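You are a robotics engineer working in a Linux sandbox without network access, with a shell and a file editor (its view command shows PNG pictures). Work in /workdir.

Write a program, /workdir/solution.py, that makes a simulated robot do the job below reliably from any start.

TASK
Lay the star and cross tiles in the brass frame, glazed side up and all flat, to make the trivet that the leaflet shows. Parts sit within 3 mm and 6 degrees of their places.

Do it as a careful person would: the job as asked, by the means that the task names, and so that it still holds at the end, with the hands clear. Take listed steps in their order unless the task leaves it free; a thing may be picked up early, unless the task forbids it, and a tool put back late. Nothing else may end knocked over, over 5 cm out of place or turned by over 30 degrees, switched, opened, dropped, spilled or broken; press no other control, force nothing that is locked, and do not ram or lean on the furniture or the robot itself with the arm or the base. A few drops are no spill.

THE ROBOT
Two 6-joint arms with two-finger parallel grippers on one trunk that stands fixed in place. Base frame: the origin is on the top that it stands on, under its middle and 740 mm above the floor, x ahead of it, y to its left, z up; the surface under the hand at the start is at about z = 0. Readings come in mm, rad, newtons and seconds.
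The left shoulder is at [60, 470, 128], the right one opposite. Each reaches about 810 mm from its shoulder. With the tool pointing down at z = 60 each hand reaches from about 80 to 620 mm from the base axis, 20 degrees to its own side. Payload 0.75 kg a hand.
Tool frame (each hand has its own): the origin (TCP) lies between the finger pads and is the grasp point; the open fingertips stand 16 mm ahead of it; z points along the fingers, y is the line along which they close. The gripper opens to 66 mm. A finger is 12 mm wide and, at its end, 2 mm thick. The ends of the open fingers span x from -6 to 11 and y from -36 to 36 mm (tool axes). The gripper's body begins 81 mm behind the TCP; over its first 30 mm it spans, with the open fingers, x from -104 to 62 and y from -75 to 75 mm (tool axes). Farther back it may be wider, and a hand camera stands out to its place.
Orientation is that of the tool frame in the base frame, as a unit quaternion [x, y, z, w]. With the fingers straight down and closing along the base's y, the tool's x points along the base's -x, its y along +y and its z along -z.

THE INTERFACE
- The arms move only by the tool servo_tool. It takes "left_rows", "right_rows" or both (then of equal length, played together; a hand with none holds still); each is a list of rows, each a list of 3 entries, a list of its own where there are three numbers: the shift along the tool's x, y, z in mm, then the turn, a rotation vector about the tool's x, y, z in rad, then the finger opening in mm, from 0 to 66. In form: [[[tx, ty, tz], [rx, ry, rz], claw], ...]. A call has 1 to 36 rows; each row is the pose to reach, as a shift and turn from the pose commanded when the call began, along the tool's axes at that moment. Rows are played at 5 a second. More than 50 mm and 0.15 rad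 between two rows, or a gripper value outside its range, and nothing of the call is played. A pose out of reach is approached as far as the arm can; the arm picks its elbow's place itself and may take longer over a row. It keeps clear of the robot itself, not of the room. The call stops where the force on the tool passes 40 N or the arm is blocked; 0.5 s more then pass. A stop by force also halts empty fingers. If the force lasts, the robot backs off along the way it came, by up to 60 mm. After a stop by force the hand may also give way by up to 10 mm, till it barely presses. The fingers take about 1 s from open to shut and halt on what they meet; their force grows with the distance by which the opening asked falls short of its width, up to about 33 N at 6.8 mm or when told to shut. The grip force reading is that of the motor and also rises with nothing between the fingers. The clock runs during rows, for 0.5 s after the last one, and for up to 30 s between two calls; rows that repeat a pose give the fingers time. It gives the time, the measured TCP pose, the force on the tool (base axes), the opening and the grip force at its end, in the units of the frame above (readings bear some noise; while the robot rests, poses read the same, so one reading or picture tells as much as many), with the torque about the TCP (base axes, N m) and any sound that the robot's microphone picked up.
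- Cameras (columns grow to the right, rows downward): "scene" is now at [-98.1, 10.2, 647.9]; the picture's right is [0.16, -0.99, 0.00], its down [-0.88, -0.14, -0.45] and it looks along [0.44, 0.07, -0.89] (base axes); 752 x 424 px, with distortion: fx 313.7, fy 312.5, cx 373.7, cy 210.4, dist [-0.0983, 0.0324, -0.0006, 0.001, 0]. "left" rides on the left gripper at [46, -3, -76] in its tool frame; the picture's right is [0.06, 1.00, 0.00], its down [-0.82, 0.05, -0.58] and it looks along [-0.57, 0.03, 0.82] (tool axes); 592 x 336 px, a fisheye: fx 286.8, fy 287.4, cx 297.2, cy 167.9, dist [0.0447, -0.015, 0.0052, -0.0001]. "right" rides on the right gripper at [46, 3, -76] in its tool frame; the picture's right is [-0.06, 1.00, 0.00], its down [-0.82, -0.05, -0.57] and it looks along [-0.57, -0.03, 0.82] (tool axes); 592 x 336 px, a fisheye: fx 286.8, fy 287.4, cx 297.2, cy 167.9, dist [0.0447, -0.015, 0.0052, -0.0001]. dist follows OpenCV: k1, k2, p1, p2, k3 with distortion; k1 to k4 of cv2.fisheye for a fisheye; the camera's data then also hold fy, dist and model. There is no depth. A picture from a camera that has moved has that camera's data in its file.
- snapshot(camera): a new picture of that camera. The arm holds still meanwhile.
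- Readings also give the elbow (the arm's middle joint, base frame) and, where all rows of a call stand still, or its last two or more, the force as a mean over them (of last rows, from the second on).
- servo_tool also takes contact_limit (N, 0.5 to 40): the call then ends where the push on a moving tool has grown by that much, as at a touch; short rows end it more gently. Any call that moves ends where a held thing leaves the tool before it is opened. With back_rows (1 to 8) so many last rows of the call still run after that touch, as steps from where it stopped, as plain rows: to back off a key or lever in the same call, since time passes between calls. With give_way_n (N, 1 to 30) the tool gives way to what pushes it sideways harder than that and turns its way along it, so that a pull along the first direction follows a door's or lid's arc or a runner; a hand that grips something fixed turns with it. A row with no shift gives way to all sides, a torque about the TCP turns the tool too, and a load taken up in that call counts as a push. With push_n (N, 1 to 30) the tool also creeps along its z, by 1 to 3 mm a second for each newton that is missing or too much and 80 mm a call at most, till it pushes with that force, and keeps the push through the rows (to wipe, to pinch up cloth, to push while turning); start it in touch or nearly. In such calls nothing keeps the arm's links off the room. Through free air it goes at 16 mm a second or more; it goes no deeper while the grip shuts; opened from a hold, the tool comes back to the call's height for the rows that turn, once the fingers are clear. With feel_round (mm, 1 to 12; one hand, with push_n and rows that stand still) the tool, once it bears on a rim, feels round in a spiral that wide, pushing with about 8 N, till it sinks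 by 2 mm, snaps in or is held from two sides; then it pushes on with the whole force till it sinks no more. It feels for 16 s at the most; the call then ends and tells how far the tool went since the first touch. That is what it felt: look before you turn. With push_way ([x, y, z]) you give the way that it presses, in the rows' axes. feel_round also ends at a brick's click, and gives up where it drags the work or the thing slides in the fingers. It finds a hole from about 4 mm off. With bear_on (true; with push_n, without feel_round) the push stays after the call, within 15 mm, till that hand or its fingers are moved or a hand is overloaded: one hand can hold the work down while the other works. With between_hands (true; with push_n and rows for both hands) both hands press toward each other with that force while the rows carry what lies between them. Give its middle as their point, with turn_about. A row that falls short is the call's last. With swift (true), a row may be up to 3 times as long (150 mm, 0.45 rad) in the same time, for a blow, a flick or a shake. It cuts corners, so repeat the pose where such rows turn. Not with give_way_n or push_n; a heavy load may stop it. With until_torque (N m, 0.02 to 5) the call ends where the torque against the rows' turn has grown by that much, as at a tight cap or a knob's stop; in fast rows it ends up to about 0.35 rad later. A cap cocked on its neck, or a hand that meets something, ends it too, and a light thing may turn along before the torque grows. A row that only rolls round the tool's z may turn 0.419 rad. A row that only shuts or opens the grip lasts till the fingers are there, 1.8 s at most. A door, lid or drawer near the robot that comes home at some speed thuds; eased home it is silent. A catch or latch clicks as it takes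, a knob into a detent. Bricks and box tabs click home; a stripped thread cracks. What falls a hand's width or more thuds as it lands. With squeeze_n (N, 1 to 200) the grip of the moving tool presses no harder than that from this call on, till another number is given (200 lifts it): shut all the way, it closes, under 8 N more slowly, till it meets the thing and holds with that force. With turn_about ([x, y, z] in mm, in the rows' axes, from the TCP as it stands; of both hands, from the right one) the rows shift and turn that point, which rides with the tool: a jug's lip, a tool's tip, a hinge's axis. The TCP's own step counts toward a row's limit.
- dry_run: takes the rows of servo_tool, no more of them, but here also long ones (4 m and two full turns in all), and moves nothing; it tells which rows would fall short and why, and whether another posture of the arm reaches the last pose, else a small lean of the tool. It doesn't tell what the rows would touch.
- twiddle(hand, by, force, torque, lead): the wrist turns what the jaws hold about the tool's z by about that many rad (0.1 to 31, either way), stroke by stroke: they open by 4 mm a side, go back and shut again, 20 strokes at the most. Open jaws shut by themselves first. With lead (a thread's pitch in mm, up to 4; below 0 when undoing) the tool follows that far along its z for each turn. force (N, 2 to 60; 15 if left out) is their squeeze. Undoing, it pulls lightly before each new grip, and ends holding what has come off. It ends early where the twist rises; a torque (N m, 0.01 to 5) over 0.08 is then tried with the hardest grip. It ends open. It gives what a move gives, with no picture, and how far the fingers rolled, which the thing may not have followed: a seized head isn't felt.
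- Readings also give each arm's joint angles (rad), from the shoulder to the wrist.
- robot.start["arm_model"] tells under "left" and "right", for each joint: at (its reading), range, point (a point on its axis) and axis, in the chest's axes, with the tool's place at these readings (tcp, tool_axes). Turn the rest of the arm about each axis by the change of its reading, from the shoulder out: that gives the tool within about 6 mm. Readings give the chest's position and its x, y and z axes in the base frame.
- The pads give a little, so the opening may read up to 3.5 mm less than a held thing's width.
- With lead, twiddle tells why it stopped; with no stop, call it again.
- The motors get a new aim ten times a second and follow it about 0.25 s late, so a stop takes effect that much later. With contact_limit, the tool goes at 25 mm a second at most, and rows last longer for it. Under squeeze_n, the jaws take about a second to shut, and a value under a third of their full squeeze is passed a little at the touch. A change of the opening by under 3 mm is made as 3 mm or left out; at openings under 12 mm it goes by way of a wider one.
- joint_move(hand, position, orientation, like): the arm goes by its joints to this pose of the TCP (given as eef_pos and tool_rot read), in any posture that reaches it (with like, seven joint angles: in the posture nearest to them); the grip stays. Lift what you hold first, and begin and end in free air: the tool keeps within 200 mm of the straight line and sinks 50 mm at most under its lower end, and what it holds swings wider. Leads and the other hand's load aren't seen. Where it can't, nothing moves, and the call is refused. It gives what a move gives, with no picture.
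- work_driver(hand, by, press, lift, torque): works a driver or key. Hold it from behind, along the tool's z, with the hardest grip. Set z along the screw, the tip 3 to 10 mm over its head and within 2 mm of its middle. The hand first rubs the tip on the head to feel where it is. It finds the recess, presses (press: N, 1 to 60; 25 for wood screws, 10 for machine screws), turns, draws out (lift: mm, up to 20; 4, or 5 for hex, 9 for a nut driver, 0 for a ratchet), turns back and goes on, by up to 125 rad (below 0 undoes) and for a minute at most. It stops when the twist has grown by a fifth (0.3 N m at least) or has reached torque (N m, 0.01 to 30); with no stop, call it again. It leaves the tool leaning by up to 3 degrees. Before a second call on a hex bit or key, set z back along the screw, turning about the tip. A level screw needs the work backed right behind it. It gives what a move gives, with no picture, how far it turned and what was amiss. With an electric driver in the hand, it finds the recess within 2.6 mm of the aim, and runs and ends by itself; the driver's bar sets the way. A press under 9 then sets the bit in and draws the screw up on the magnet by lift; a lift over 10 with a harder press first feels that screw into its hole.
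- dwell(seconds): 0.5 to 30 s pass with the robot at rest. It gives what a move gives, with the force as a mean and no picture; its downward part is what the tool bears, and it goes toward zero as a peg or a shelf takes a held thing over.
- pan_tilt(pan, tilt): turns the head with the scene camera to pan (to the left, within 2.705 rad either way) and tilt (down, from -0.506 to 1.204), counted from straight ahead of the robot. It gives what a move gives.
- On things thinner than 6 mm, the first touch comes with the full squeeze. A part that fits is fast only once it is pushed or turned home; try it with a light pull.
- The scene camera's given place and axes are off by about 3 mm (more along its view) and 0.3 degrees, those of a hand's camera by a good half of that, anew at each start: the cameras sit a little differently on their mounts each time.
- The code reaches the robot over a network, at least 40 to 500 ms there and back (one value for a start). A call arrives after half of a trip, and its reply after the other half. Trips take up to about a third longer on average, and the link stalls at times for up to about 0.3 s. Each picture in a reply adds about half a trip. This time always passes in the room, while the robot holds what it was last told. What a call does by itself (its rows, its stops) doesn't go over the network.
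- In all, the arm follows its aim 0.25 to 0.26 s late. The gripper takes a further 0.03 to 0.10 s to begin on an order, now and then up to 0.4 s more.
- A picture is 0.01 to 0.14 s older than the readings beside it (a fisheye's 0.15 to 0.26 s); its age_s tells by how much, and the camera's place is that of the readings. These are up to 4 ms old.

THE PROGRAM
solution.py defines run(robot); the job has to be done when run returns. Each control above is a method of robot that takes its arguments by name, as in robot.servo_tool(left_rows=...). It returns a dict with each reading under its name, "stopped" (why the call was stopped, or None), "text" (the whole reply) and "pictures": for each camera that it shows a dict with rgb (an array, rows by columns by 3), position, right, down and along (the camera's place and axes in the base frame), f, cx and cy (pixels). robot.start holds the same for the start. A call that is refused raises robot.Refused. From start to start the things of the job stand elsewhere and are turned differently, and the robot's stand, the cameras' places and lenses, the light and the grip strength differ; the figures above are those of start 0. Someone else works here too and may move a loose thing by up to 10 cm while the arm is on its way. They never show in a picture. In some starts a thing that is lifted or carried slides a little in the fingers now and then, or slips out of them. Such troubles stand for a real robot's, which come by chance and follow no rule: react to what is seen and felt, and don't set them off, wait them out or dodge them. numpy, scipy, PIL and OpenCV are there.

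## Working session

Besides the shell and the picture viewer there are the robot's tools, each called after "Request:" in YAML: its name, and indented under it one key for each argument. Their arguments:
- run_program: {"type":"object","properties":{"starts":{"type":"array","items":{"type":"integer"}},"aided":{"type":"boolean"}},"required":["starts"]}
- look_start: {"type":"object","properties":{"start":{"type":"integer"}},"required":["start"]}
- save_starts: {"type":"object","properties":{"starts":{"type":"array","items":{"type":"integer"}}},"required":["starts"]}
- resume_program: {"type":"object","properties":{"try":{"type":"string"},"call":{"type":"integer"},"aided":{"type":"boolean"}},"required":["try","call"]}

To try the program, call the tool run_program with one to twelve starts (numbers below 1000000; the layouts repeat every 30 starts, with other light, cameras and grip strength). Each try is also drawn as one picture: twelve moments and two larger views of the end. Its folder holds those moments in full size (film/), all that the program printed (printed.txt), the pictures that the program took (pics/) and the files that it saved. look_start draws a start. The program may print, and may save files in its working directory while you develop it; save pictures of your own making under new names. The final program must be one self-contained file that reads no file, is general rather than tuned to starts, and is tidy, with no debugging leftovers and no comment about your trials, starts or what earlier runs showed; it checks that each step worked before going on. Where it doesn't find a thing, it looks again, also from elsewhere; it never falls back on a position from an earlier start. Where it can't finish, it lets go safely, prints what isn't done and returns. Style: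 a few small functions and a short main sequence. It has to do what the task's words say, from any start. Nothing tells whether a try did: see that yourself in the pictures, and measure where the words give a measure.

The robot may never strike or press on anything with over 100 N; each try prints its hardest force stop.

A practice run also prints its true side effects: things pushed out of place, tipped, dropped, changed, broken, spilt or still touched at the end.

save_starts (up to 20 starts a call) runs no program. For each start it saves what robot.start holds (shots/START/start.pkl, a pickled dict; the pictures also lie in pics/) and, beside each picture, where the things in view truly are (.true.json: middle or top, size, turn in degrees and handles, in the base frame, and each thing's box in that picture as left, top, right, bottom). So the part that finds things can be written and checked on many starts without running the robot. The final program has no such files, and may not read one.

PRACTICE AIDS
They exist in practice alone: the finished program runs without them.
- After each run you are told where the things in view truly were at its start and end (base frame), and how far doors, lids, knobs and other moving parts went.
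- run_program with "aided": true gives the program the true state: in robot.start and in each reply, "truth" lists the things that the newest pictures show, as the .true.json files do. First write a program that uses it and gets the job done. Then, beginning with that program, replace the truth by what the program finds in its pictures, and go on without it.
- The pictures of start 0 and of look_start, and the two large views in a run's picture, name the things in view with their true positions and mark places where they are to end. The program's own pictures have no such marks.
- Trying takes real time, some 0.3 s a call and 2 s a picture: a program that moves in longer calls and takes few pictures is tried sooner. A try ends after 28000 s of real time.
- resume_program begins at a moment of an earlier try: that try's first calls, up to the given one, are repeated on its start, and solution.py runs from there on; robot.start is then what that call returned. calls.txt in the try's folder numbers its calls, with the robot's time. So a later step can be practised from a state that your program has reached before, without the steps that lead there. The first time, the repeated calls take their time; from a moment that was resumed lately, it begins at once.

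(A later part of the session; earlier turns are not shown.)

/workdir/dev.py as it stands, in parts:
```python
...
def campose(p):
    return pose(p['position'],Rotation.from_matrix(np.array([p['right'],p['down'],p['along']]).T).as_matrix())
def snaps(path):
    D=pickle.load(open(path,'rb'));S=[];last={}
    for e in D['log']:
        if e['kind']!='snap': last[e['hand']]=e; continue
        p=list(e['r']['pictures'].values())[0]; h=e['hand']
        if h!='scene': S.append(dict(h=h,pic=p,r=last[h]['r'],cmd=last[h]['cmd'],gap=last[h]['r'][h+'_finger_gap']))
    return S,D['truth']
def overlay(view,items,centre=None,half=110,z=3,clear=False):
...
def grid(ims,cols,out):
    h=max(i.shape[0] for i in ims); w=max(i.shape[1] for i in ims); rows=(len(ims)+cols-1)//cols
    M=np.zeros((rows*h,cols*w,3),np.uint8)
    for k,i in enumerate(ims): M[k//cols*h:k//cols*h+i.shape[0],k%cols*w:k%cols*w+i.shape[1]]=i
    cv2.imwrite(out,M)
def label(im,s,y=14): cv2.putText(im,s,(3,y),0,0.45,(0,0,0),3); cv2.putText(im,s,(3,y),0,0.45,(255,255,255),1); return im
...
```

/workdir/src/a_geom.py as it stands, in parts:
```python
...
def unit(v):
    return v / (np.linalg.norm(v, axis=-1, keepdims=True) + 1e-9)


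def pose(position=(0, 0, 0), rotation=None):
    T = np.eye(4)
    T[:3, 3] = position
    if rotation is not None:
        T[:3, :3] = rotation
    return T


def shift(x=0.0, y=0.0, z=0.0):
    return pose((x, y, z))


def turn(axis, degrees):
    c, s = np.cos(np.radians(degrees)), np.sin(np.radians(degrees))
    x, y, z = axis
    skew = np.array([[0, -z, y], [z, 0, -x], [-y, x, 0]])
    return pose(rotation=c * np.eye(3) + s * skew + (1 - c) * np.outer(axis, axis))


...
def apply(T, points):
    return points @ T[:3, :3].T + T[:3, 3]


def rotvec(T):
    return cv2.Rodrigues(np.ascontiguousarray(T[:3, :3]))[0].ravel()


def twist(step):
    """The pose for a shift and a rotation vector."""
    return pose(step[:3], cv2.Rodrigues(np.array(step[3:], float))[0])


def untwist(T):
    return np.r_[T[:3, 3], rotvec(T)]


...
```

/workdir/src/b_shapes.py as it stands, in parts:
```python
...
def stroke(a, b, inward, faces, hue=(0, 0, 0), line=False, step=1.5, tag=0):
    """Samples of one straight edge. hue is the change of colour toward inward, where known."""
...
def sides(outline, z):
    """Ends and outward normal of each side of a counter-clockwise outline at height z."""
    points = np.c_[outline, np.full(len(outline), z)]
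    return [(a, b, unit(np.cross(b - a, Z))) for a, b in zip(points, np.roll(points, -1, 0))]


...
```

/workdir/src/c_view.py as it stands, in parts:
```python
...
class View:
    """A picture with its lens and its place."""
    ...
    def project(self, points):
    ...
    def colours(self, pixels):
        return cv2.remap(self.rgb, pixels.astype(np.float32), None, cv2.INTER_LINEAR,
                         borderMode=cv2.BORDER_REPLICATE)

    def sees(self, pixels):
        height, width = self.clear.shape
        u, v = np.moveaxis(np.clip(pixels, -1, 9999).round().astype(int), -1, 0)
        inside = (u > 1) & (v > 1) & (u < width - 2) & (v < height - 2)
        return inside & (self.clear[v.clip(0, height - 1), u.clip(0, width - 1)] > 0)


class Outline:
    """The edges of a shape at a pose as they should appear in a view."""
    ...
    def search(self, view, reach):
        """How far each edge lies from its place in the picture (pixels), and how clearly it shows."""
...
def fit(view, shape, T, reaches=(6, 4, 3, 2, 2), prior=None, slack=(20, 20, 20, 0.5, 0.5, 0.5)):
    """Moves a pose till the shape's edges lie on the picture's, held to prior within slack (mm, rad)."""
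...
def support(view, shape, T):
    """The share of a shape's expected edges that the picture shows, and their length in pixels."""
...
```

Request:
run_program:
  starts: [1,3,7,8,11,15,19,22,26,29]
  aided: true

```text
start 1: the program ran to its end; ended at 40 s after 46 calls; force stops 0; side effects: none; picture: runs/007_start1/film.png
truly, at the start (base frame, mm): brass trivet frame middle [245.0, -26.0, 10.0], turned -7.0 degrees; black corner tile middle [374.0, 362.0, 16.0], turned -96.0 degrees; teal edge tile middle [168.0, 330.0, 16.0], turned 113.0 degrees; blue star tile middle [278.0, 365.0, 16.0], turned 56.0 degrees; black corner tile middle [258.0, -396.0, 16.0], turned -122.0 degrees; teal edge tile middle [406.0, -261.0, 16.0], turned -101.0 degrees; white star tile middle [215.0, 249.0, 16.0], turned -79.0 degrees; black corner tile middle [387.0, 252.0, 13.0], turned 82.0 degrees; teal edge tile middle [312.0, 221.0, 16.0], turned 22.0 degrees; blue star tile middle [172.0, -179.0, 13.0], turned 120.0 degrees; black corner tile middle [332.0, -395.0, 16.0], turned -47.0 degrees; teal edge tile middle [429.0, -427.0, 16.0], turned 94.0 degrees; white star tile middle [243.0, -281.0, 16.0], turned 10.0 degrees; yellow cross tile middle [206.0, 132.0, 16.0], turned -94.0 degrees; brown felt board middle [267.0, 252.0, 5.0], turned -86.0 degrees; red felt board middle [295.0, -285.0, 5.0], turned -90.0 degrees
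truly, at the end (base frame, mm): brass trivet frame middle [245.0, -26.0, 10.0], turned -7.0 degrees; black corner tile middle [374.0, 362.0, 16.0], turned -96.0 degrees; teal edge tile middle [168.0, 330.0, 16.0], turned 113.0 degrees; blue star tile middle [278.0, 365.0, 16.0], turned 56.0 degrees; black corner tile middle [258.0, -396.0, 16.0], turned -122.0 degrees; teal edge tile middle [406.0, -261.0, 16.0], turned -101.0 degrees; white star tile middle [215.0, 249.0, 16.0], turned -79.0 degrees; black corner tile middle [387.0, 252.0, 13.0], turned 82.0 degrees; teal edge tile middle [312.0, 221.0, 16.0], turned 22.0 degrees; blue star tile middle [172.0, -179.0, 13.0], turned 120.0 degrees; black corner tile middle [332.0, -395.0, 16.0], turned -47.0 degrees; teal edge tile middle [429.0, -427.0, 16.0], turned 94.0 degrees; white star tile middle [243.0, -281.0, 16.0], turned 10.0 degrees; yellow cross tile middle [206.0, 132.0, 16.0], turned -94.0 degrees; red felt board middle [295.0, -285.0, 5.0], turned -90.0 degrees; brown felt board middle [267.0, 252.0, 5.0], turned -86.0 degrees

start 3: the program ran to its end; ended at 51 s after 46 calls; force stops 0; side effects: none; picture: runs/007_start3/film.png
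truly, at the start (base frame, mm): brass trivet frame middle [280.0, -29.0, 10.0], turned 8.0 degrees; black corner tile middle [408.0, 247.0, 16.0], turned 8.0 degrees; teal edge tile middle [352.0, 293.0, 16.0], turned 3.0 degrees; blue star tile middle [240.0, 398.0, 14.0], turned -51.0 degrees; black corner tile middle [340.0, -398.0, 16.0], turned 71.0 degrees; teal edge tile middle [293.0, -164.0, 16.0], turned -29.0 degrees; white star tile middle [192.0, 269.0, 16.0], turned 21.0 degrees; black corner tile middle [228.0, 158.0, 16.0], turned -140.0 degrees; teal edge tile middle [418.0, 401.0, 7.0], turned 48.0 degrees; blue star tile middle [275.0, -284.0, 16.0], turned 167.0 degrees; black corner tile middle [371.0, -268.0, 16.0], turned -18.0 degrees; teal edge tile middle [175.0, -179.0, 16.0], turned -102.0 degrees; white star tile middle [237.0, -422.0, 16.0], turned -145.0 degrees; yellow cross tile middle [340.0, 129.0, 16.0], turned -131.0 degrees; trivet leaflet middle [562.0, 92.0, 133.0], turned -87.0 degrees; brown felt board middle [299.0, 250.0, 5.0], turned -87.0 degrees
truly, at the end (base frame, mm): brass trivet frame middle [280.0, -29.0, 10.0], turned 8.0 degrees; black corner tile middle [408.0, 247.0, 16.0], turned 8.0 degrees; teal edge tile middle [352.0, 293.0, 16.0], turned 3.0 degrees; blue star tile middle [240.0, 398.0, 14.0], turned -51.0 degrees; black corner tile middle [340.0, -398.0, 16.0], turned 71.0 degrees; teal edge tile middle [293.0, -164.0, 16.0], turned -29.0 degrees; white star tile middle [192.0, 269.0, 16.0], turned 21.0 degrees; black corner tile middle [228.0, 158.0, 16.0], turned -140.0 degrees; teal edge tile middle [418.0, 401.0, 7.0], turned 48.0 degrees; blue star tile middle [275.0, -284.0, 16.0], turned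 167.0 degrees; black corner tile middle [371.0, -268.0, 16.0], turned -18.0 degrees; teal edge tile middle [175.0, -179.0, 16.0], turned -102.0 degrees; white star tile middle [237.0, -422.0, 16.0], turned -145.0 degrees; yellow cross tile middle [340.0, 129.0, 16.0], turned -131.0 degrees; red felt board middle [309.0, -286.0, 5.0], turned -88.0 degrees; brown felt board middle [299.0, 250.0, 5.0], turned -87.0 degrees

start 7: the program ran to its end; ended at 60 s after 54 calls; force stops 0; side effects: none; picture: runs/007_start7/film.png
truly, at the start (base frame, mm): brass trivet frame middle [247.0, -11.0, 10.0], turned -88.0 degrees; black corner tile middle [424.0, 221.0, 16.0], turned 90.0 degrees; teal edge tile middle [422.0, 359.0, 10.0], turned -7.0 degrees; blue star tile middle [243.0, 342.0, 16.0], turned -90.0 degrees; black corner tile middle [221.0, -173.0, 16.0], turned 166.0 degrees; teal edge tile middle [406.0, -279.0, 15.0], turned 174.0 degrees; white star tile middle [328.0, 309.0, 16.0], turned 10.0 degrees; black corner tile middle [429.0, 282.0, 16.0], turned -117.0 degrees; teal edge tile middle [296.0, 124.0, 16.0], turned 148.0 degrees; blue star tile middle [182.0, -248.0, 16.0], turned 174.0 degrees; black corner tile middle [263.0, -130.0, 16.0], turned -151.0 degrees; teal edge tile middle [341.0, -414.0, 16.0], turned -87.0 degrees; white star tile middle [263.0, -393.0, 16.0], turned -118.0 degrees; yellow cross tile middle [194.0, 133.0, 16.0], turned 67.0 degrees; red felt board middle [290.0, -278.0, 5.0], turned -86.0 degrees; brown felt board middle [295.0, 245.0, 5.0], turned -90.0 degrees
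truly, at the end (base frame, mm): brass trivet frame middle [247.0, -11.0, 10.0], turned -88.0 degrees; black corner tile middle [424.0, 221.0, 16.0], turned 90.0 degrees; teal edge tile middle [422.0, 359.0, 10.0], turned -7.0 degrees; blue star tile middle [243.0, 342.0, 16.0], turned -90.0 degrees; black corner tile middle [221.0, -173.0, 16.0], turned 166.0 degrees; teal edge tile middle [406.0, -279.0, 15.0], turned 174.0 degrees; white star tile middle [328.0, 309.0, 16.0], turned 10.0 degrees; black corner tile middle [429.0, 282.0, 16.0], turned -117.0 degrees; teal edge tile middle [296.0, 124.0, 16.0], turned 148.0 degrees; blue star tile middle [182.0, -248.0, 16.0], turned 174.0 degrees; black corner tile middle [263.0, -130.0, 16.0], turned -151.0 degrees; teal edge tile middle [341.0, -414.0, 16.0], turned -87.0 degrees; white star tile middle [263.0, -393.0, 16.0], turned -118.0 degrees; yellow cross tile middle [194.0, 133.0, 16.0], turned 67.0 degrees; red felt board middle [290.0, -278.0, 5.0], turned -86.0 degrees; brown felt board middle [295.0, 245.0, 5.0], turned -90.0 degrees

start 8: the program ran to its end; ended at 55 s after 46 calls; force stops 0; side effects: none; picture: runs/007_start8/film.png
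truly, at the start (base frame, mm): brass trivet frame middle [203.0, 1.0, 10.0], turned -1.0 degrees; black corner tile middle [250.0, 260.0, 16.0], turned 135.0 degrees; teal edge tile middle [339.0, 280.0, 16.0], turned 0.0 degrees; blue star tile middle [198.0, 389.0, 14.0], turned 179.0 degrees; black corner tile middle [422.0, -235.0, 0.0], turned -110.0 degrees; teal edge tile middle [306.0, -151.0, 16.0], turned 135.0 degrees; white star tile middle [172.0, 244.0, 16.0], turned 19.0 degrees; black corner tile middle [347.0, 372.0, 16.0], turned 30.0 degrees; teal edge tile middle [364.0, 123.0, 16.0], turned -43.0 degrees; blue star tile middle [208.0, -213.0, 16.0], turned 27.0 degrees; black corner tile middle [352.0, -224.0, 16.0], turned -123.0 degrees; teal edge tile middle [322.0, -396.0, 16.0], turned -52.0 degrees; white star tile middle [219.0, -368.0, 16.0], turned -20.0 degrees; yellow cross tile middle [266.0, 176.0, 16.0], turned 172.0 degrees; red felt board middle [288.0, -264.0, 5.0], turned -95.0 degrees; brown felt board middle [284.0, 240.0, 5.0], turned -90.0 degrees
truly, at the end (base frame, mm): brass trivet frame middle [203.0, 1.0, 10.0], turned -1.0 degrees; black corner tile middle [250.0, 260.0, 16.0], turned 135.0 degrees; teal edge tile middle [339.0, 280.0, 16.0], turned 0.0 degrees; blue star tile middle [198.0, 389.0, 14.0], turned 179.0 degrees; black corner tile middle [422.0, -235.0, 0.0], turned -110.0 degrees; teal edge tile middle [306.0, -151.0, 16.0], turned 135.0 degrees; white star tile middle [172.0, 244.0, 16.0], turned 19.0 degrees; black corner tile middle [347.0, 372.0, 16.0], turned 30.0 degrees; teal edge tile middle [364.0, 123.0, 16.0], turned -43.0 degrees; blue star tile middle [208.0, -213.0, 16.0], turned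 27.0 degrees; black corner tile middle [352.0, -224.0, 16.0], turned -123.0 degrees; teal edge tile middle [322.0, -396.0, 16.0], turned -52.0 degrees; white star tile middle [219.0, -368.0, 16.0], turned -20.0 degrees; yellow cross tile middle [266.0, 176.0, 16.0], turned 172.0 degrees; red felt board middle [288.0, -264.0, 5.0], turned -95.0 degrees; brown felt board middle [284.0, 240.0, 5.0], turned -90.0 degrees

start 11: the program ran to its end; ended at 44 s after 50 calls; force stops 0; side effects: none; picture: runs/007_start11/film.png
truly, at the start (base frame, mm): brass trivet frame middle [228.0, -17.0, 10.0], turned -96.0 degrees; black corner tile middle [420.0, 286.0, 7.0], turned -137.0 degrees; teal edge tile middle [325.0, 257.0, 16.0], turned -137.0 degrees; blue star tile middle [271.0, 372.0, 16.0], turned 57.0 degrees; black corner tile middle [200.0, -123.0, 16.0], turned -172.0 degrees; teal edge tile middle [413.0, -194.0, 12.0], turned 95.0 degrees; white star tile middle [181.0, 264.0, 16.0], turned 90.0 degrees; black corner tile middle [405.0, 385.0, 7.0], turned 114.0 degrees; teal edge tile middle [404.0, 111.0, 16.0], turned 92.0 degrees; blue star tile middle [316.0, -314.0, 16.0], turned -161.0 degrees; black corner tile middle [404.0, -271.0, 16.0], turned -101.0 degrees; teal edge tile middle [413.0, -366.0, 16.0], turned -155.0 degrees; white star tile middle [254.0, -418.0, 15.0], turned 105.0 degrees; yellow cross tile middle [183.0, 151.0, 16.0], turned -143.0 degrees; red felt board middle [298.0, -269.0, 5.0], turned -86.0 degrees; brown felt board middle [278.0, 243.0, 5.0], turned -93.0 degrees
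truly, at the end (base frame, mm): brass trivet frame middle [228.0, -17.0, 10.0], turned -96.0 degrees; black corner tile middle [420.0, 286.0, 7.0], turned -137.0 degrees; teal edge tile middle [325.0, 257.0, 16.0], turned -137.0 degrees; blue star tile middle [271.0, 372.0, 16.0], turned 57.0 degrees; black corner tile middle [200.0, -123.0, 16.0], turned -172.0 degrees; teal edge tile middle [413.0, -194.0, 12.0], turned 95.0 degrees; white star tile middle [181.0, 264.0, 16.0], turned 90.0 degrees; black corner tile middle [405.0, 385.0, 7.0], turned 114.0 degrees; teal edge tile middle [404.0, 111.0, 16.0], turned 92.0 degrees; blue star tile middle [316.0, -314.0, 16.0], turned -161.0 degrees; black corner tile middle [404.0, -271.0, 16.0], turned -101.0 degrees; teal edge tile middle [413.0, -366.0, 16.0], turned -155.0 degrees; white star tile middle [254.0, -418.0, 15.0], turned 105.0 degrees; yellow cross tile middle [183.0, 151.0, 16.0], turned -143.0 degrees; red felt board middle [298.0, -269.0, 5.0], turned -86.0 degrees; brown felt board middle [278.0, 243.0, 5.0], turned -93.0 degrees

start 15: the program ran to its end; ended at 74 s after 54 calls; force stops 0; side effects: none; picture: runs/007_start15/film.png
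truly, at the start (base frame, mm): brass trivet frame middle [219.0, -7.0, 10.0], turned -99.0 degrees; black corner tile middle [159.0, 235.0, 16.0], turned -111.0 degrees; teal edge tile middle [274.0, 162.0, 16.0], turned -52.0 degrees; blue star tile middle [224.0, 391.0, 16.0], turned 30.0 degrees; black corner tile middle [340.0, -122.0, 16.0], turned -77.0 degrees; teal edge tile middle [421.0, -299.0, 10.0], turned -149.0 degrees; white star tile middle [265.0, 295.0, 16.0], turned 57.0 degrees; black corner tile middle [355.0, 310.0, 16.0], turned 60.0 degrees; teal edge tile middle [384.0, 181.0, 16.0], turned -27.0 degrees; blue star tile middle [186.0, -257.0, 16.0], turned 162.0 degrees; black corner tile middle [357.0, -445.0, 0.0], turned -169.0 degrees; teal edge tile middle [371.0, -219.0, 16.0], turned -70.0 degrees; white star tile middle [258.0, -158.0, 16.0], turned 171.0 degrees; yellow cross tile middle [181.0, 164.0, 14.0], turned 98.0 degrees; trivet leaflet middle [587.0, -54.0, 133.0], turned -90.0 degrees; red felt board middle [292.0, -288.0, 5.0], turned -87.0 degrees
truly, at the end (base frame, mm): brass trivet frame middle [219.0, -7.0, 10.0], turned -99.0 degrees; black corner tile middle [159.0, 235.0, 16.0], turned -111.0 degrees; teal edge tile middle [274.0, 162.0, 16.0], turned -52.0 degrees; blue star tile middle [224.0, 391.0, 16.0], turned 30.0 degrees; black corner tile middle [340.0, -122.0, 16.0], turned -77.0 degrees; teal edge tile middle [421.0, -299.0, 10.0], turned -149.0 degrees; white star tile middle [265.0, 295.0, 16.0], turned 57.0 degrees; black corner tile middle [355.0, 310.0, 16.0], turned 60.0 degrees; teal edge tile middle [384.0, 181.0, 16.0], turned -27.0 degrees; blue star tile middle [186.0, -257.0, 16.0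], turned 162.0 degrees; black corner tile middle [357.0, -445.0, 0.0], turned -169.0 degrees; teal edge tile middle [371.0, -219.0, 16.0], turned -70.0 degrees; white star tile middle [258.0, -158.0, 16.0], turned 171.0 degrees; yellow cross tile middle [181.0, 164.0, 14.0], turned 98.0 degrees; red felt board middle [292.0, -288.0, 5.0], turned -87.0 degrees; brown felt board middle [287.0, 269.0, 5.0], turned -83.0 degrees

start 19: the program ran to its end; ended at 41 s after 46 calls; force stops 0; side effects: none; picture: runs/007_start19/film.png
truly, at the start (base frame, mm): brass trivet frame middle [317.0, 19.0, 10.0], turned 166.0 degrees; black corner tile middle [190.0, 416.0, 5.0], turned 129.0 degrees; teal edge tile middle [381.0, 359.0, 16.0], turned -8.0 degrees; blue star tile middle [294.0, 441.0, 14.0], turned -145.0 degrees; black corner tile middle [410.0, -389.0, 0.0], turned -94.0 degrees; teal edge tile middle [402.0, -237.0, 16.0], turned -57.0 degrees; white star tile middle [411.0, 440.0, 14.0], turned -45.0 degrees; black corner tile middle [352.0, 271.0, 16.0], turned -109.0 degrees; teal edge tile middle [243.0, 334.0, 16.0], turned 103.0 degrees; blue star tile middle [180.0, -147.0, 16.0], turned -98.0 degrees; black corner tile middle [398.0, -141.0, 16.0], turned -118.0 degrees; teal edge tile middle [258.0, -186.0, 16.0], turned 105.0 degrees; white star tile middle [279.0, -382.0, 16.0], turned 68.0 degrees; yellow cross tile middle [220.0, 195.0, 16.0], turned -25.0 degrees; trivet leaflet middle [581.0, 66.0, 133.0], turned -88.0 degrees; red felt board middle [288.0, -257.0, 5.0], turned -92.0 degrees
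truly, at the end (base frame, mm): brass trivet frame middle [317.0, 19.0, 10.0], turned 166.0 degrees; black corner tile middle [190.0, 416.0, 5.0], turned 129.0 degrees; teal edge tile middle [381.0, 359.0, 16.0], turned -8.0 degrees; blue star tile middle [294.0, 441.0, 14.0], turned -145.0 degrees; black corner tile middle [410.0, -389.0, 0.0], turned -94.0 degrees; teal edge tile middle [402.0, -237.0, 16.0], turned -57.0 degrees; white star tile middle [411.0, 440.0, 14.0], turned -45.0 degrees; black corner tile middle [352.0, 271.0, 16.0], turned -109.0 degrees; teal edge tile middle [243.0, 334.0, 16.0], turned 103.0 degrees; blue star tile middle [180.0, -147.0, 16.0], turned -98.0 degrees; black corner tile middle [398.0, -141.0, 16.0], turned -118.0 degrees; teal edge tile middle [258.0, -186.0, 16.0], turned 105.0 degrees; white star tile middle [279.0, -382.0, 16.0], turned 68.0 degrees; yellow cross tile middle [220.0, 195.0, 16.0], turned -25.0 degrees; brown felt board middle [320.0, 290.0, 5.0], turned -89.0 degrees; red felt board middle [288.0, -257.0, 5.0], turned -92.0 degrees

start 22: the program ran to its end; ended at 39 s after 46 calls; force stops 0; side effects: none; picture: runs/007_start22/film.png
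truly, at the start (base frame, mm): brass trivet frame middle [240.0, 1.0, 10.0], turned -86.0 degrees; black corner tile middle [428.0, 137.0, 7.0], turned -21.0 degrees; teal edge tile middle [311.0, 182.0, 16.0], turned -55.0 degrees; blue star tile middle [172.0, 349.0, 16.0], turned -107.0 degrees; black corner tile middle [375.0, -139.0, 16.0], turned 39.0 degrees; teal edge tile middle [280.0, -184.0, 16.0], turned -6.0 degrees; white star tile middle [199.0, 192.0, 16.0], turned 152.0 degrees; black corner tile middle [358.0, 65.0, 7.0], turned -4.0 degrees; teal edge tile middle [405.0, 290.0, 9.0], turned -98.0 degrees; blue star tile middle [225.0, -295.0, 16.0], turned -20.0 degrees; black corner tile middle [364.0, -207.0, 16.0], turned 96.0 degrees; teal edge tile middle [396.0, -313.0, 16.0], turned -70.0 degrees; white star tile middle [180.0, -162.0, 15.0], turned -137.0 degrees; yellow cross tile middle [309.0, 322.0, 16.0], turned 177.0 degrees; brown felt board middle [276.0, 251.0, 5.0], turned -90.0 degrees; trivet leaflet middle [556.0, -117.0, 133.0], turned -89.0 degrees
truly, at the end (base frame, mm): brass trivet frame middle [240.0, 1.0, 10.0], turned -86.0 degrees; black corner tile middle [428.0, 137.0, 7.0], turned -21.0 degrees; teal edge tile middle [311.0, 182.0, 16.0], turned -55.0 degrees; blue star tile middle [172.0, 349.0, 16.0], turned -107.0 degrees; black corner tile middle [342.0, -189.0, 16.0], turned 20.0 degrees; teal edge tile middle [280.0, -184.0, 16.0], turned -6.0 degrees; white star tile middle [199.0, 192.0, 16.0], turned 152.0 degrees; black corner tile middle [358.0, 65.0, 7.0], turned -4.0 degrees; teal edge tile middle [405.0, 290.0, 9.0], turned -98.0 degrees; blue star tile middle [225.0, -295.0, 16.0], turned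 -20.0 degrees; black corner tile middle [364.0, -207.0, 16.0], turned 96.0 degrees; teal edge tile middle [396.0, -313.0, 16.0], turned -70.0 degrees; white star tile middle [180.0, -162.0, 15.0], turned -137.0 degrees; yellow cross tile middle [309.0, 322.0, 16.0], turned 177.0 degrees; red felt board middle [294.0, -277.0, 5.0], turned -91.0 degrees; brown felt board middle [276.0, 251.0, 5.0], turned -90.0 degrees

start 26: the program ran to its end; ended at 48 s after 46 calls; force stops 0; side effects: none; picture: runs/007_start26/film.png
truly, at the start (base frame, mm): brass trivet frame middle [250.0, 46.0, 10.0], turned 90.0 degrees; black corner tile middle [193.0, 264.0, 16.0], turned -143.0 degrees; teal edge tile middle [357.0, 329.0, 16.0], turned 0.0 degrees; blue star tile middle [245.0, 437.0, 14.0], turned 160.0 degrees; black corner tile middle [409.0, -75.0, 1.0], turned -22.0 degrees; teal edge tile middle [240.0, -151.0, 16.0], turned -71.0 degrees; white star tile middle [211.0, 338.0, 16.0], turned 82.0 degrees; black corner tile middle [424.0, 259.0, 12.0], turned 22.0 degrees; teal edge tile middle [341.0, 252.0, 16.0], turned 103.0 degrees; blue star tile middle [325.0, -248.0, 16.0], turned 1.0 degrees; black corner tile middle [400.0, -232.0, 16.0], turned -71.0 degrees; teal edge tile middle [378.0, -318.0, 16.0], turned -154.0 degrees; white star tile middle [239.0, -385.0, 15.0], turned -118.0 degrees; yellow cross tile middle [175.0, 186.0, 13.0], turned 18.0 degrees; red felt board middle [299.0, -235.0, 5.0], turned -86.0 degrees; brown felt board middle [302.0, 289.0, 5.0], turned -90.0 degrees
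truly, at the end (base frame, mm): brass trivet frame middle [250.0, 46.0, 10.0], turned 90.0 degrees; black corner tile middle [193.0, 264.0, 16.0], turned -143.0 degrees; teal edge tile middle [357.0, 329.0, 16.0], turned 0.0 degrees; blue star tile middle [245.0, 437.0, 14.0], turned 160.0 degrees; black corner tile middle [409.0, -75.0, 1.0], turned -22.0 degrees; teal edge tile middle [240.0, -151.0, 16.0], turned -71.0 degrees; white star tile middle [211.0, 338.0, 16.0], turned 82.0 degrees; black corner tile middle [424.0, 259.0, 12.0], turned 22.0 degrees; teal edge tile middle [341.0, 252.0, 16.0], turned 103.0 degrees; blue star tile middle [325.0, -248.0, 16.0], turned 1.0 degrees; black corner tile middle [400.0, -232.0, 16.0], turned -71.0 degrees; teal edge tile middle [378.0, -318.0, 16.0], turned -154.0 degrees; white star tile middle [239.0, -385.0, 15.0], turned -118.0 degrees; yellow cross tile middle [175.0, 186.0, 13.0], turned 18.0 degrees; brown felt board middle [302.0, 289.0, 5.0], turned -90.0 degrees; red felt board middle [299.0, -235.0, 5.0], turned -86.0 degrees

start 29: the program ran to its end; ended at 51 s after 50 calls; force stops 0; side effects: none; picture: runs/007_start29/film.png
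truly, at the start (base frame, mm): brass trivet frame middle [295.0, -16.0, 10.0], turned 10.0 degrees; black corner tile middle [333.0, 401.0, 16.0], turned -50.0 degrees; teal edge tile middle [376.0, 305.0, 16.0], turned 83.0 degrees; blue star tile middle [234.0, 384.0, 14.0], turned -105.0 degrees; black corner tile middle [308.0, -151.0, 16.0], turned 166.0 degrees; teal edge tile middle [347.0, -316.0, 16.0], turned 166.0 degrees; white star tile middle [221.0, 280.0, 16.0], turned -137.0 degrees; black corner tile middle [321.0, 219.0, 16.0], turned -106.0 degrees; teal edge tile middle [416.0, 163.0, 11.0], turned -115.0 degrees; blue star tile middle [402.0, -165.0, 16.0], turned 83.0 degrees; black corner tile middle [418.0, -399.0, 16.0], turned 89.0 degrees; teal edge tile middle [267.0, -303.0, 16.0], turned 2.0 degrees; white star tile middle [242.0, -410.0, 16.0], turned -175.0 degrees; yellow cross tile middle [275.0, 138.0, 16.0], turned -89.0 degrees; brown felt board middle [292.0, 234.0, 5.0], turned -90.0 degrees; red felt board middle [291.0, -280.0, 5.0], turned -93.0 degrees
truly, at the end (base frame, mm): brass trivet frame middle [295.0, -16.0, 10.0], turned 10.0 degrees; black corner tile middle [333.0, 401.0, 16.0], turned -50.0 degrees; teal edge tile middle [376.0, 305.0, 16.0], turned 83.0 degrees; blue star tile middle [234.0, 384.0, 14.0], turned -105.0 degrees; black corner tile middle [308.0, -151.0, 16.0], turned 166.0 degrees; teal edge tile middle [347.0, -316.0, 16.0], turned 166.0 degrees; white star tile middle [221.0, 280.0, 16.0], turned -137.0 degrees; black corner tile middle [321.0, 219.0, 16.0], turned -106.0 degrees; teal edge tile middle [416.0, 163.0, 11.0], turned -115.0 degrees; blue star tile middle [402.0, -165.0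, 16.0], turned 83.0 degrees; black corner tile middle [418.0, -399.0, 16.0], turned 89.0 degrees; teal edge tile middle [267.0, -303.0, 16.0], turned 2.0 degrees; white star tile middle [242.0, -410.0, 16.0], turned -175.0 degrees; yellow cross tile middle [275.0, 138.0, 16.0], turned -89.0 degrees; red felt board middle [291.0, -280.0, 5.0], turned -93.0 degrees; brown felt board middle [292.0, 234.0, 5.0], turned -90.0 degrees
```

```bash
cd /workdir; ls -la --time-style=full-iso runs/007*/log.pkl | awk '{print $7,$9}'
```

```text
21:33:44.013324550 runs/007_start1/log.pkl
21:33:32.665324072 runs/007_start11/log.pkl
21:34:12.197325739 runs/007_start15/log.pkl
21:33:46.941324674 runs/007_start19/log.pkl
21:33:24.585323731 runs/007_start22/log.pkl
21:33:47.329324690 runs/007_start26/log.pkl
21:34:08.997325604 runs/007_start29/log.pkl
21:34:05.117325441 runs/007_start3/log.pkl
21:33:44.941324590 runs/007_start7/log.pkl
21:33:36.353324227 runs/007_start8/log.pkl
```

```bash
cd /workdir
sed -i "s/gap=last\[h\]\['r'\]\[h+'_finger_gap'\]))/gap=last[h]['r'][h+'_finger_gap'],tile=e.get('tile')))/" dev.py
cat > /tmp/a.py <<'E'
exec(open('/workdir/dev.py').read())
out=[]
for st in (1,3,7,8,11,15,19,22,26,29):
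    S,truth=snaps(f'runs/007_start{st}/log.pkl')
    for s in S:
        t=s['tile']
        if t and t['tilt']>45:
            v=View(s['pic']); out.append(label(overlay(v,[],v.project(np.array(t['centre'])),half=75,z=1.3),f"{st} {t['tilt']}"))
print(len(out));grid(out,9,'v/a.png')
E
python3 /tmp/a.py
```

```text
48
```

View /workdir/v/a.png

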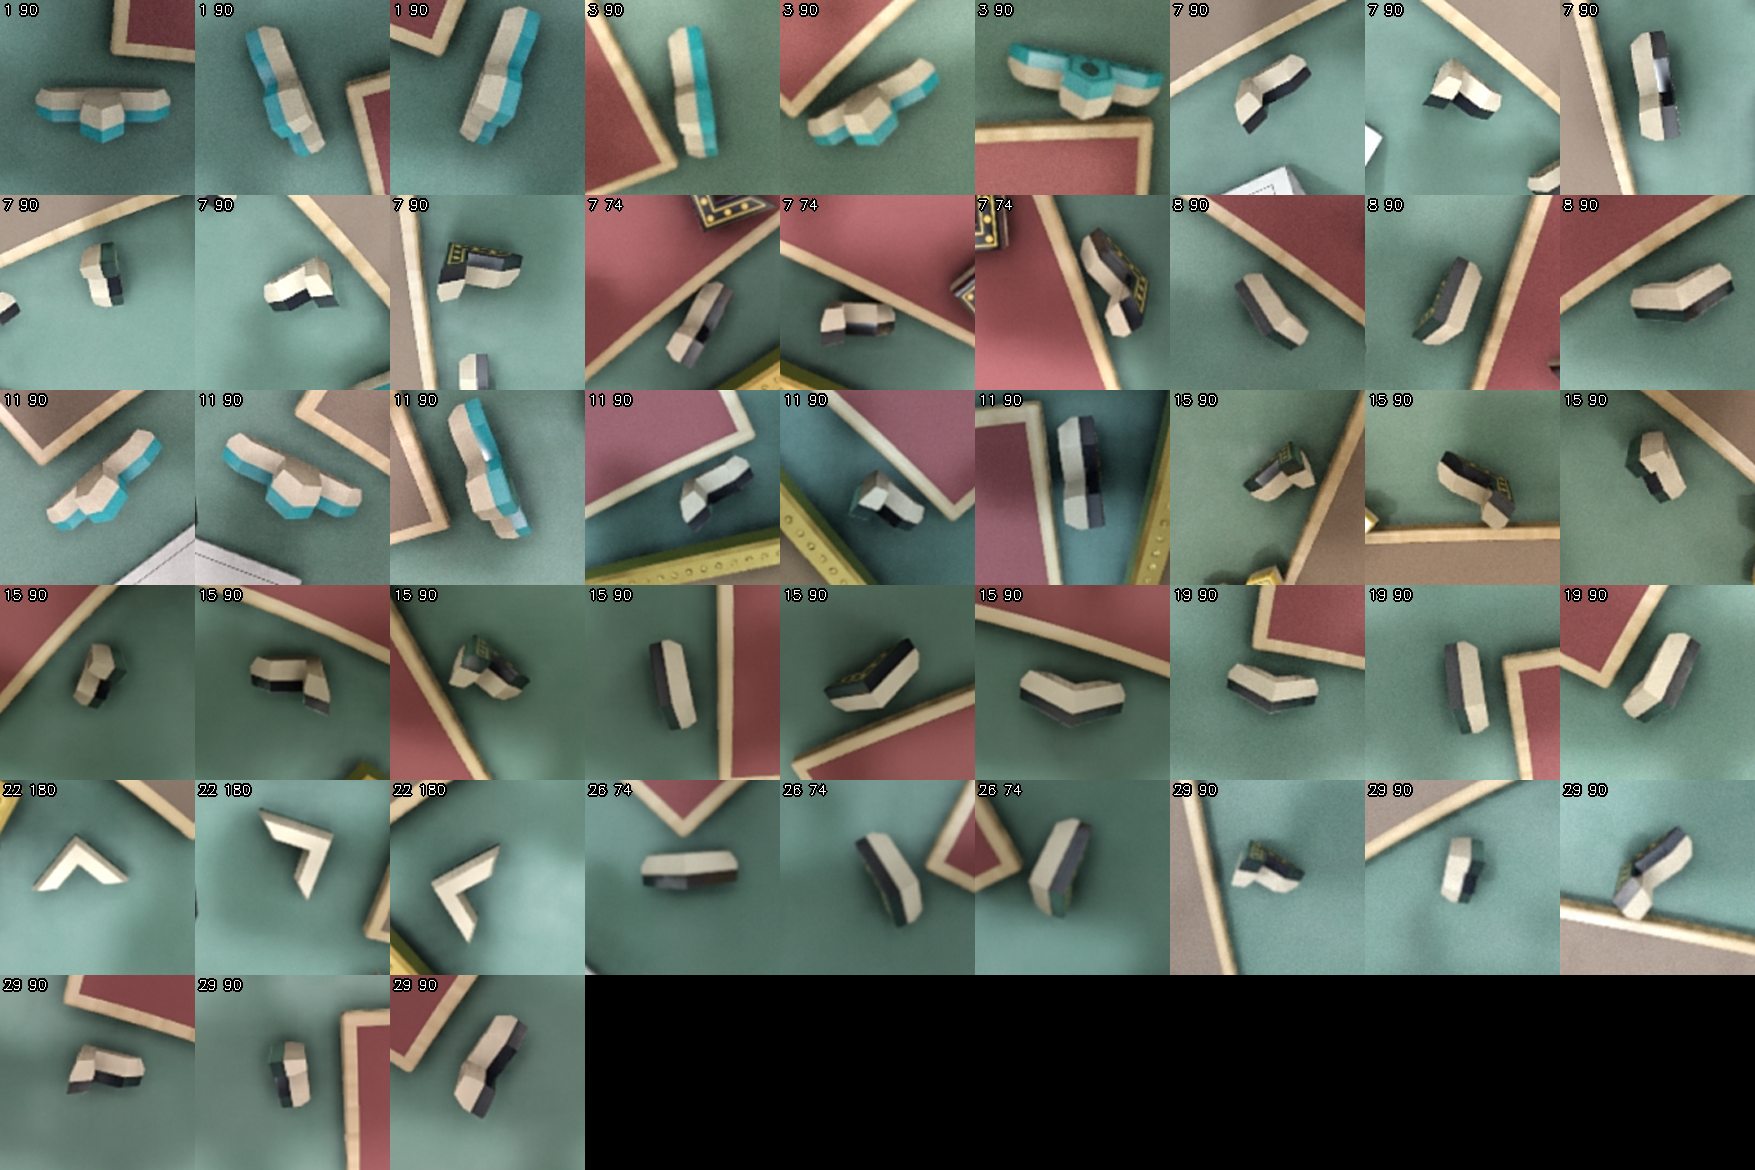

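```bash
cd /workdir; cat >> dev.py <<'E'
def paramfit(build,p0,obs,sig,iters=6,reaches=None,slack=(20,20,20,.5,.5,.5),verbose=True):
    """obs: list of dict(views=[(view,key)],T=pose); build(p,key)->shape"""
    p=np.array(p0,float);n=len(p);sig=np.broadcast_to(sig,n)
    for it in range(iters):
        reach=reaches[it] if reaches else 2
        H=np.diag(1/sig**2);g=(np.array(p0)-p)/sig**2;back=[];res=[];cache={}
        for o in obs:
            T=o['T'];Jp=[];Jx=[];r=[];w=[]
            for v,key in o['views']:
                if key not in cache:
                    sh=build(p,key); sh.edges['tag']=np.arange(len(sh.edges))
                    cache[key]=sh,np.stack([(build(p+1e-5*e,key).edges['point']-sh.edges['point'])/1e-5 for e in np.eye(n)],-1)
                sh,dP=cache[key];ol=Outline(v,sh,T)
                if len(ol.edges)<8: continue
                off,cl=ol.search(v,reach)
                Jp.append(np.einsum('ni,nik->nk',ol.slope@T[:3,:3],dP[ol.edges['tag']]));Jx.append(np.c_[ol.slope,np.cross(ol.points-T[:3,3],ol.slope)])
                r.append(off);w.append(cl/(1+(off/(0.4*reach))**2)**2)
            Jp,Jx,r,w=np.vstack(Jp),np.vstack(Jx),np.concatenate(r),np.concatenate(w)
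            S=np.diag(1/np.square(slack));P=o.get('prior',T);b=np.r_[P[:3,3]-T[:3,3],rotvec(P@inv(T))]
            A=np.linalg.inv((Jx.T*w)@Jx+S);B=(Jx.T*w)@Jp;c=(Jx.T*w)@r+S@b
            H=H+(Jp.T*w)@Jp-B.T@A@B;g=g+(Jp.T*w)@r-B.T@A@c;back.append((A,B,c));res.append(np.sqrt(w@r**2/w.sum()))
        dp=np.linalg.solve(H,g);p+=dp
        for o,(A,B,c) in zip(obs,back):
            st=A@(c-B@dp);T=o['T'];o['T']=pose(T[:3,3]+st[:3],twist(st)[:3,:3]@T[:3,:3])
    if verbose: print('rms',np.mean(res).round(3),'\n p',p,'\n sd',np.sqrt(np.diag(np.linalg.inv(H))))
    return p
MOUNT0={'left':twist([46.44,-2.85,-76.19,-.48988,-.46076,1.45911]),'right':twist([46.55,2.84,-76.15,-.46799,-.49781,1.57491])}
def rays(view,px):
    u=cv2.fisheye.undistortPoints(np.array(px,float).reshape(-1,1,2),np.array([[view.focal[0],0,view.centre[0]],[0,view.focal[1],view.centre[1]],[0,0,1]]),np.array(view.dist)).reshape(-1,2)
    return unit(np.c_[u,np.ones(len(u))])@view.place[:3,:3].T
E
cat > /tmp/a.py <<'E'
exec(open('/workdir/dev.py').read())
S,_=snaps('runs/006_start0/log.pkl');v=View(S[0]['pic'],MOUNT0['left'])
def tri(obs):
    A=np.zeros((3,3));b=np.zeros(3)
    for px,g,s in obs:
        d=rays(v,[px])[0];o=v.place[:3,3]-s*g/2*Y;M=np.eye(3)-np.outer(d,d);A+=M;b+=M@o
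    return np.linalg.solve(A,b)
print('A',tri([((207.5,101),66,-1),((268.7,103),20,-1)]),tri([((384,111.6),66,1),((323.8,106.5),20,1)]))
print('B',tri([((209.7,124.6),66,-1),((268.7,127),20,-1)]),tri([((378.5,134),66,1),((321,130),20,1)]))
print('H',tri([((190,139),66,-1),((257.5,144.5),20,-1)]))
print('hole',tri([((54,267),66,-1),((681-592,276),50,-1),((128,621-336),35,-1)]),tri([((84,304),66,-1),((713-592,315),50,-1),((152,656-336),35,-1)]))
print('cyl',tri([((56,148),66,-1),((690-592,146),50,-1),((145,483-336),35,-1),((790-592,484-336),20,-1),((225,823-672),8,-1)]))
class F:
    def __init__(s,p,gap):
        E=[]
        for side in(-1,1):
            f=lambda x,y,z:np.array([x,side*(gap/2+y),z])
            A,B,A2,K,C=f(p[0],p[1],16),f(p[2],p[1],p[8]),f(p[0],p[3],16),f(p[4],p[5],-5),f(p[6],p[7],-25)
            def st(a,b,inw,lo,hi,n):
                e=stroke(a+(b-a)*lo,a+(b-a)*hi,inw,(-Z,-Z),(-1,-1,-1),step=np.linalg.norm(b-a)*(hi-lo)/n); E.append(e)
            st(A,B,side*Y,.12,.88,16);st(A2,K,-X,.05,1,30);st(B,C,side*Y,.05,1,30)
        s.edges=np.concatenate(E)
    def shown(s,p,e): return np.ones(len(p),bool)
p0=[4.5,0,-4.5,1,8,14,-9,1,16]
obs=[]
for st in(0,23):
    S,_=snaps(f'runs/006_start{st}/log.pkl')
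    for h in('left','right'):
        ss=[s for s in S if s['h']==h][:5]
        obs.append(dict(views=[(View(s['pic'],MOUNT0[h]),round(s['gap'])) for s in ss],T=np.eye(4),prior=np.eye(4)))
p=paramfit(F,p0,obs,5,12,[14,14,10,8,6,4,3,2,2,2,2,2],slack=(2,2,2,.002,.002,.002))
for o in obs: print(untwist(o['T'])*[1,1,1,57,57,57])
grid([overlay(vv,[(F(p,g),o['T'])],(296,180),half=200,z=1.3)[:330] for o in obs[:2] for vv,g in o['views'][::2]],3,'v/a.png')
for s in range(30):
    d=pickle.load(open(f'shots/{s}/start.pkl','rb'))
    for h in('left','right'): obs.append(dict(views=[(View(d['pictures'][h],MOUNT0[h]),66)],T=np.eye(4),prior=np.eye(4)))
p=paramfit(F,p,obs,5,12,[14,14,10,8,6,4,3,2,2,2,2,2],slack=(2,2,2,.002,.002,.002))
M=np.array([untwist(o['T'])*[1,1,1,57,57,57] for o in obs[4:]]);print(M[::2].mean(0),M[1::2].mean(0),M.std(0),np.abs(M).max(0))
E
python3 /tmp/a.py
```

```text
A [ 6.25 -0.8  21.43] [ 6.19 -0.67 20.93]
B [-3.31 -0.63 20.87] [-3.83 -0.63 21.59]
H [-0.7  -2.83  3.96]
hole [ 10.13  -8.32 -56.64] [ -1.92  -8.05 -56.72]
cyl [ 26.93  -5.67 -45.4 ]
rms 0.144 
 p [  6.92  -0.07  -2.96   1.83  11.06  11.16 -17.85   4.08  16.11] 
 sd [0.94 0.03 0.93 0.39 0.94 0.33 0.94 0.06 0.31]
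[-0.8  -0.85  5.45  0.07  0.01  0.22]
[ 1.72  0.05  1.35  0.11 -0.02 -0.1 ]
[-1.4   1.09  1.22  0.13 -0.02  0.03]
[ 0.2  -0.14  0.12 -0.07  0.04  0.07]
rms 0.138 
 p [  8.31  -0.08  -1.52   1.94  12.41  11.3  -16.47   4.07  16.13] 
 sd [0.26 0.02 0.25 0.28 0.26 0.25 0.27 0.05 0.11]
[-0.03 -0.69  0.15  0.04 -0.    0.01] [ 0.25 -0.21  0.46  0.01  0.   -0.05] [1.35 1.12 1.87 0.05 0.01 0.08] [3.65 3.56 5.46 0.13 0.04 0.2 ]
```

View /workdir/v/a.png

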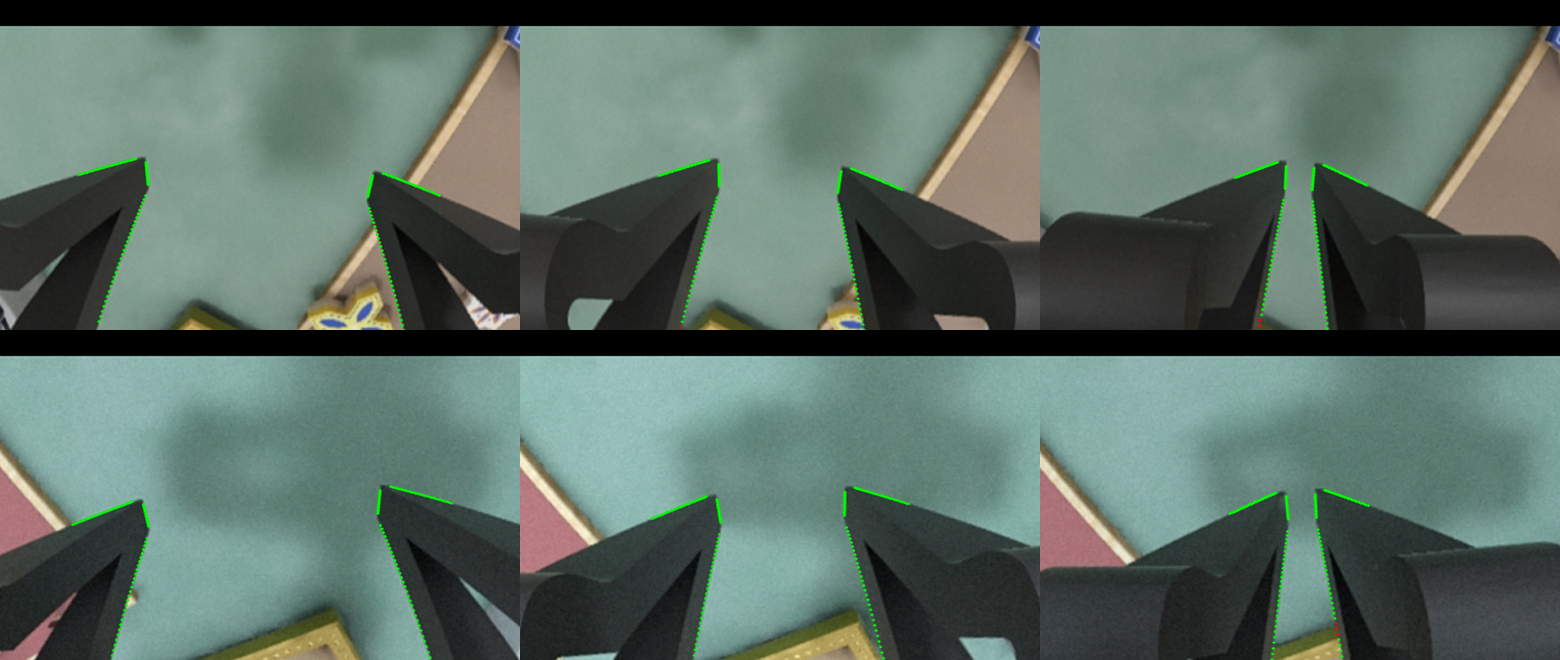

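```bash
cd /workdir; cat >> src/b_shapes.py <<'E'


class Fingers:
    """The fingers' silhouette at an opening, in the tool frame."""
    TIP = np.array([3.4, 0, 16])                # the middle between the fingertips

    def __init__(self, gap):
        edges, self.hulls = [], []
        for side in (-1, 1):
            def at(*points):
                return (np.array(points, float) + (0, gap / 2, 0)) * (1, side, 1)
            front, back, rim, ridge, heel = at((8.31, -0.08, 16), (-1.52, -0.08, 16.1), (8.31, 1.94, 16),
                                               (12.41, 11.3, -5), (-16.47, 4.07, -25))
            for a, b, inward, step in ((front - X, back + X, side * Y, 0.5), (rim + (ridge - rim) / 20, ridge, -X, 1),
                                       (back + (heel - back) / 20, heel, side * Y, 1.5)):
                edges.append(stroke(a, b, inward, (-Z, -Z), (-1, -1, -1), step=step))
            self.hulls.append(np.vstack([rim, front, back, at((-31, 8, -65), (-5, 45, -65), (20.2, 29.2, -45))]))
            self.hulls.append(at((28, 4.5, -45), (10, 4.5, -45), (-10, 6, -68), (-10, 36, -68), (28, 33, -47)))
        self.edges = np.concatenate(edges)

    @staticmethod
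    def shown(points, eye):
        return np.ones(len(points), bool)
E
cat >> src/c_view.py <<'E'


def cover(view, polygons, margin):
    """Marks what lies behind these polygons (in space) as out of sight."""
    hidden = np.zeros_like(view.clear)
    for polygon in polygons:
        border = np.linspace(polygon, np.roll(polygon, -1, 0), 6, endpoint=False, axis=1).reshape(-1, 3)
        cv2.fillPoly(hidden, [view.project(border).round().astype(np.int32)], 1)
    view.clear = view.clear & (1 - cv2.dilate(hidden, cv2.getStructuringElement(cv2.MORPH_ELLIPSE, (2 * margin + 1,) * 2)))
E
cat >> dev.py <<'E'
def mount_of(st,h,pic=None):
    pic=pic or pickle.load(open(f'/workdir/shots/{st}/start.pkl','rb'))['pictures'][h]
    return inv(fit(View(pic,MOUNT0[h]),Fingers(66),np.eye(4),(16,12,8,5,3,2,2),slack=(2,2,2,.002,.002,.002)))@MOUNT0[h]
def views(path,st):
    S,truth=snaps(path);M={h:mount_of(st,h) for h in('left','right')}
    for s in S:
        tool=campose(s['pic'])@inv(MOUNT0[s['h']]);v=View(s['pic'],tool@M[s['h']])
        cover(v,[apply(tool,p) for p in Fingers(s['gap']).hulls],3);s['v']=v;s['tool']=tool
    return S,truth
E
cat > /tmp/a.py <<'E'
exec(open('/workdir/dev.py').read())
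sq=np.array([(1,1),(-1,1),(-1,-1),(1,-1.)])
class Fr:
    def __init__(s,p,key=None):
        E=[]
        for a,b,n in sides(sq*80,18.3): E.append(stroke(a,b,-n,(Z,Z),(1,.4,-.8),step=3))
        for a,b,n in sides(sq*67.5,8): E.append(stroke(a,b,-n,(-n,-n),(.5,.6,.8),step=3))
        s.edges=np.concatenate(E)
    def shown(s,p,e): return np.ones(len(p),bool)
out=[];data=[];rows=[]
for st in (0,23):
    S,truth=views(f'runs/006_start{st}/log.pkl',st);t=truth[0];T0=pose([*t['centre'][:2],0])@turn(Z,t['yaw']);sh=Fr(0)
    for h in('left','right'):
      for i,s in enumerate([s for s in S if s['h']==h][6:22]):
        v=s['v'];T=T0
        c=[fit(v,sh,shift(dx,dy,-3)@T0,(12,8,6,4,3,2),slack=(9,9,3,.05,.05,.05)) for dx in(-6,0,6) for dy in(-6,0,6)]
        T=max(c,key=lambda T:support(v,sh,T)[0]);sp=support(v,sh,T)
        data.append((st,h,i,T))
        if i<2 and st==0: out.append(overlay(v,[(sh,T)],z=1,clear=True))
        if sp[0]<.4: continue
        for a,b,n in sides(sq*80,18.3):
            for f in np.linspace(.15,.85,30):
                c=a+(b-a)*f;eye=apply(inv(T),v.place[:3,3]);d=eye-c
                px=v.project(apply(T,c+np.outer(np.arange(-36,22,.0625),n)))
                if v.sees(px[200:700]).all() and np.linalg.norm(d)<190 and abs(d@unit(b-a))<d[2]*.8: rows.append((d@n/d[2],v.colours(px[None])[0]))
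pickle.dump(data,open('/tmp/framefits.pkl','wb'))
ts=np.array([r[0] for r in rows]);C=np.array([r[1] for r in rows]);print(len(ts),ts.min(),ts.max())
im=np.array([np.average(C,0,np.exp(-((ts-t)/.02)**2)+1e-12) for t in np.linspace(-1.2,.8,500)])[:,:,::-1].astype(np.uint8).copy()
for x in range(-35,22,5): cv2.line(im,((x+36)*16,0),((x+36)*16,10),(0,0,255)); cv2.putText(im,str(80+x),((x+36)*16-8,24),0,.4,(0,0,255))
cv2.line(im,(0,300),(30,300),(0,0,255))
cv2.imwrite('v/b.png',im);grid(out,2,'v/a.png')
E
time python3 /tmp/a.py
```

```text
1302 -0.9874743746394751 0.14333301943107543
real	0m12.060s
user	0m11.042s
sys	0m0.816s
```

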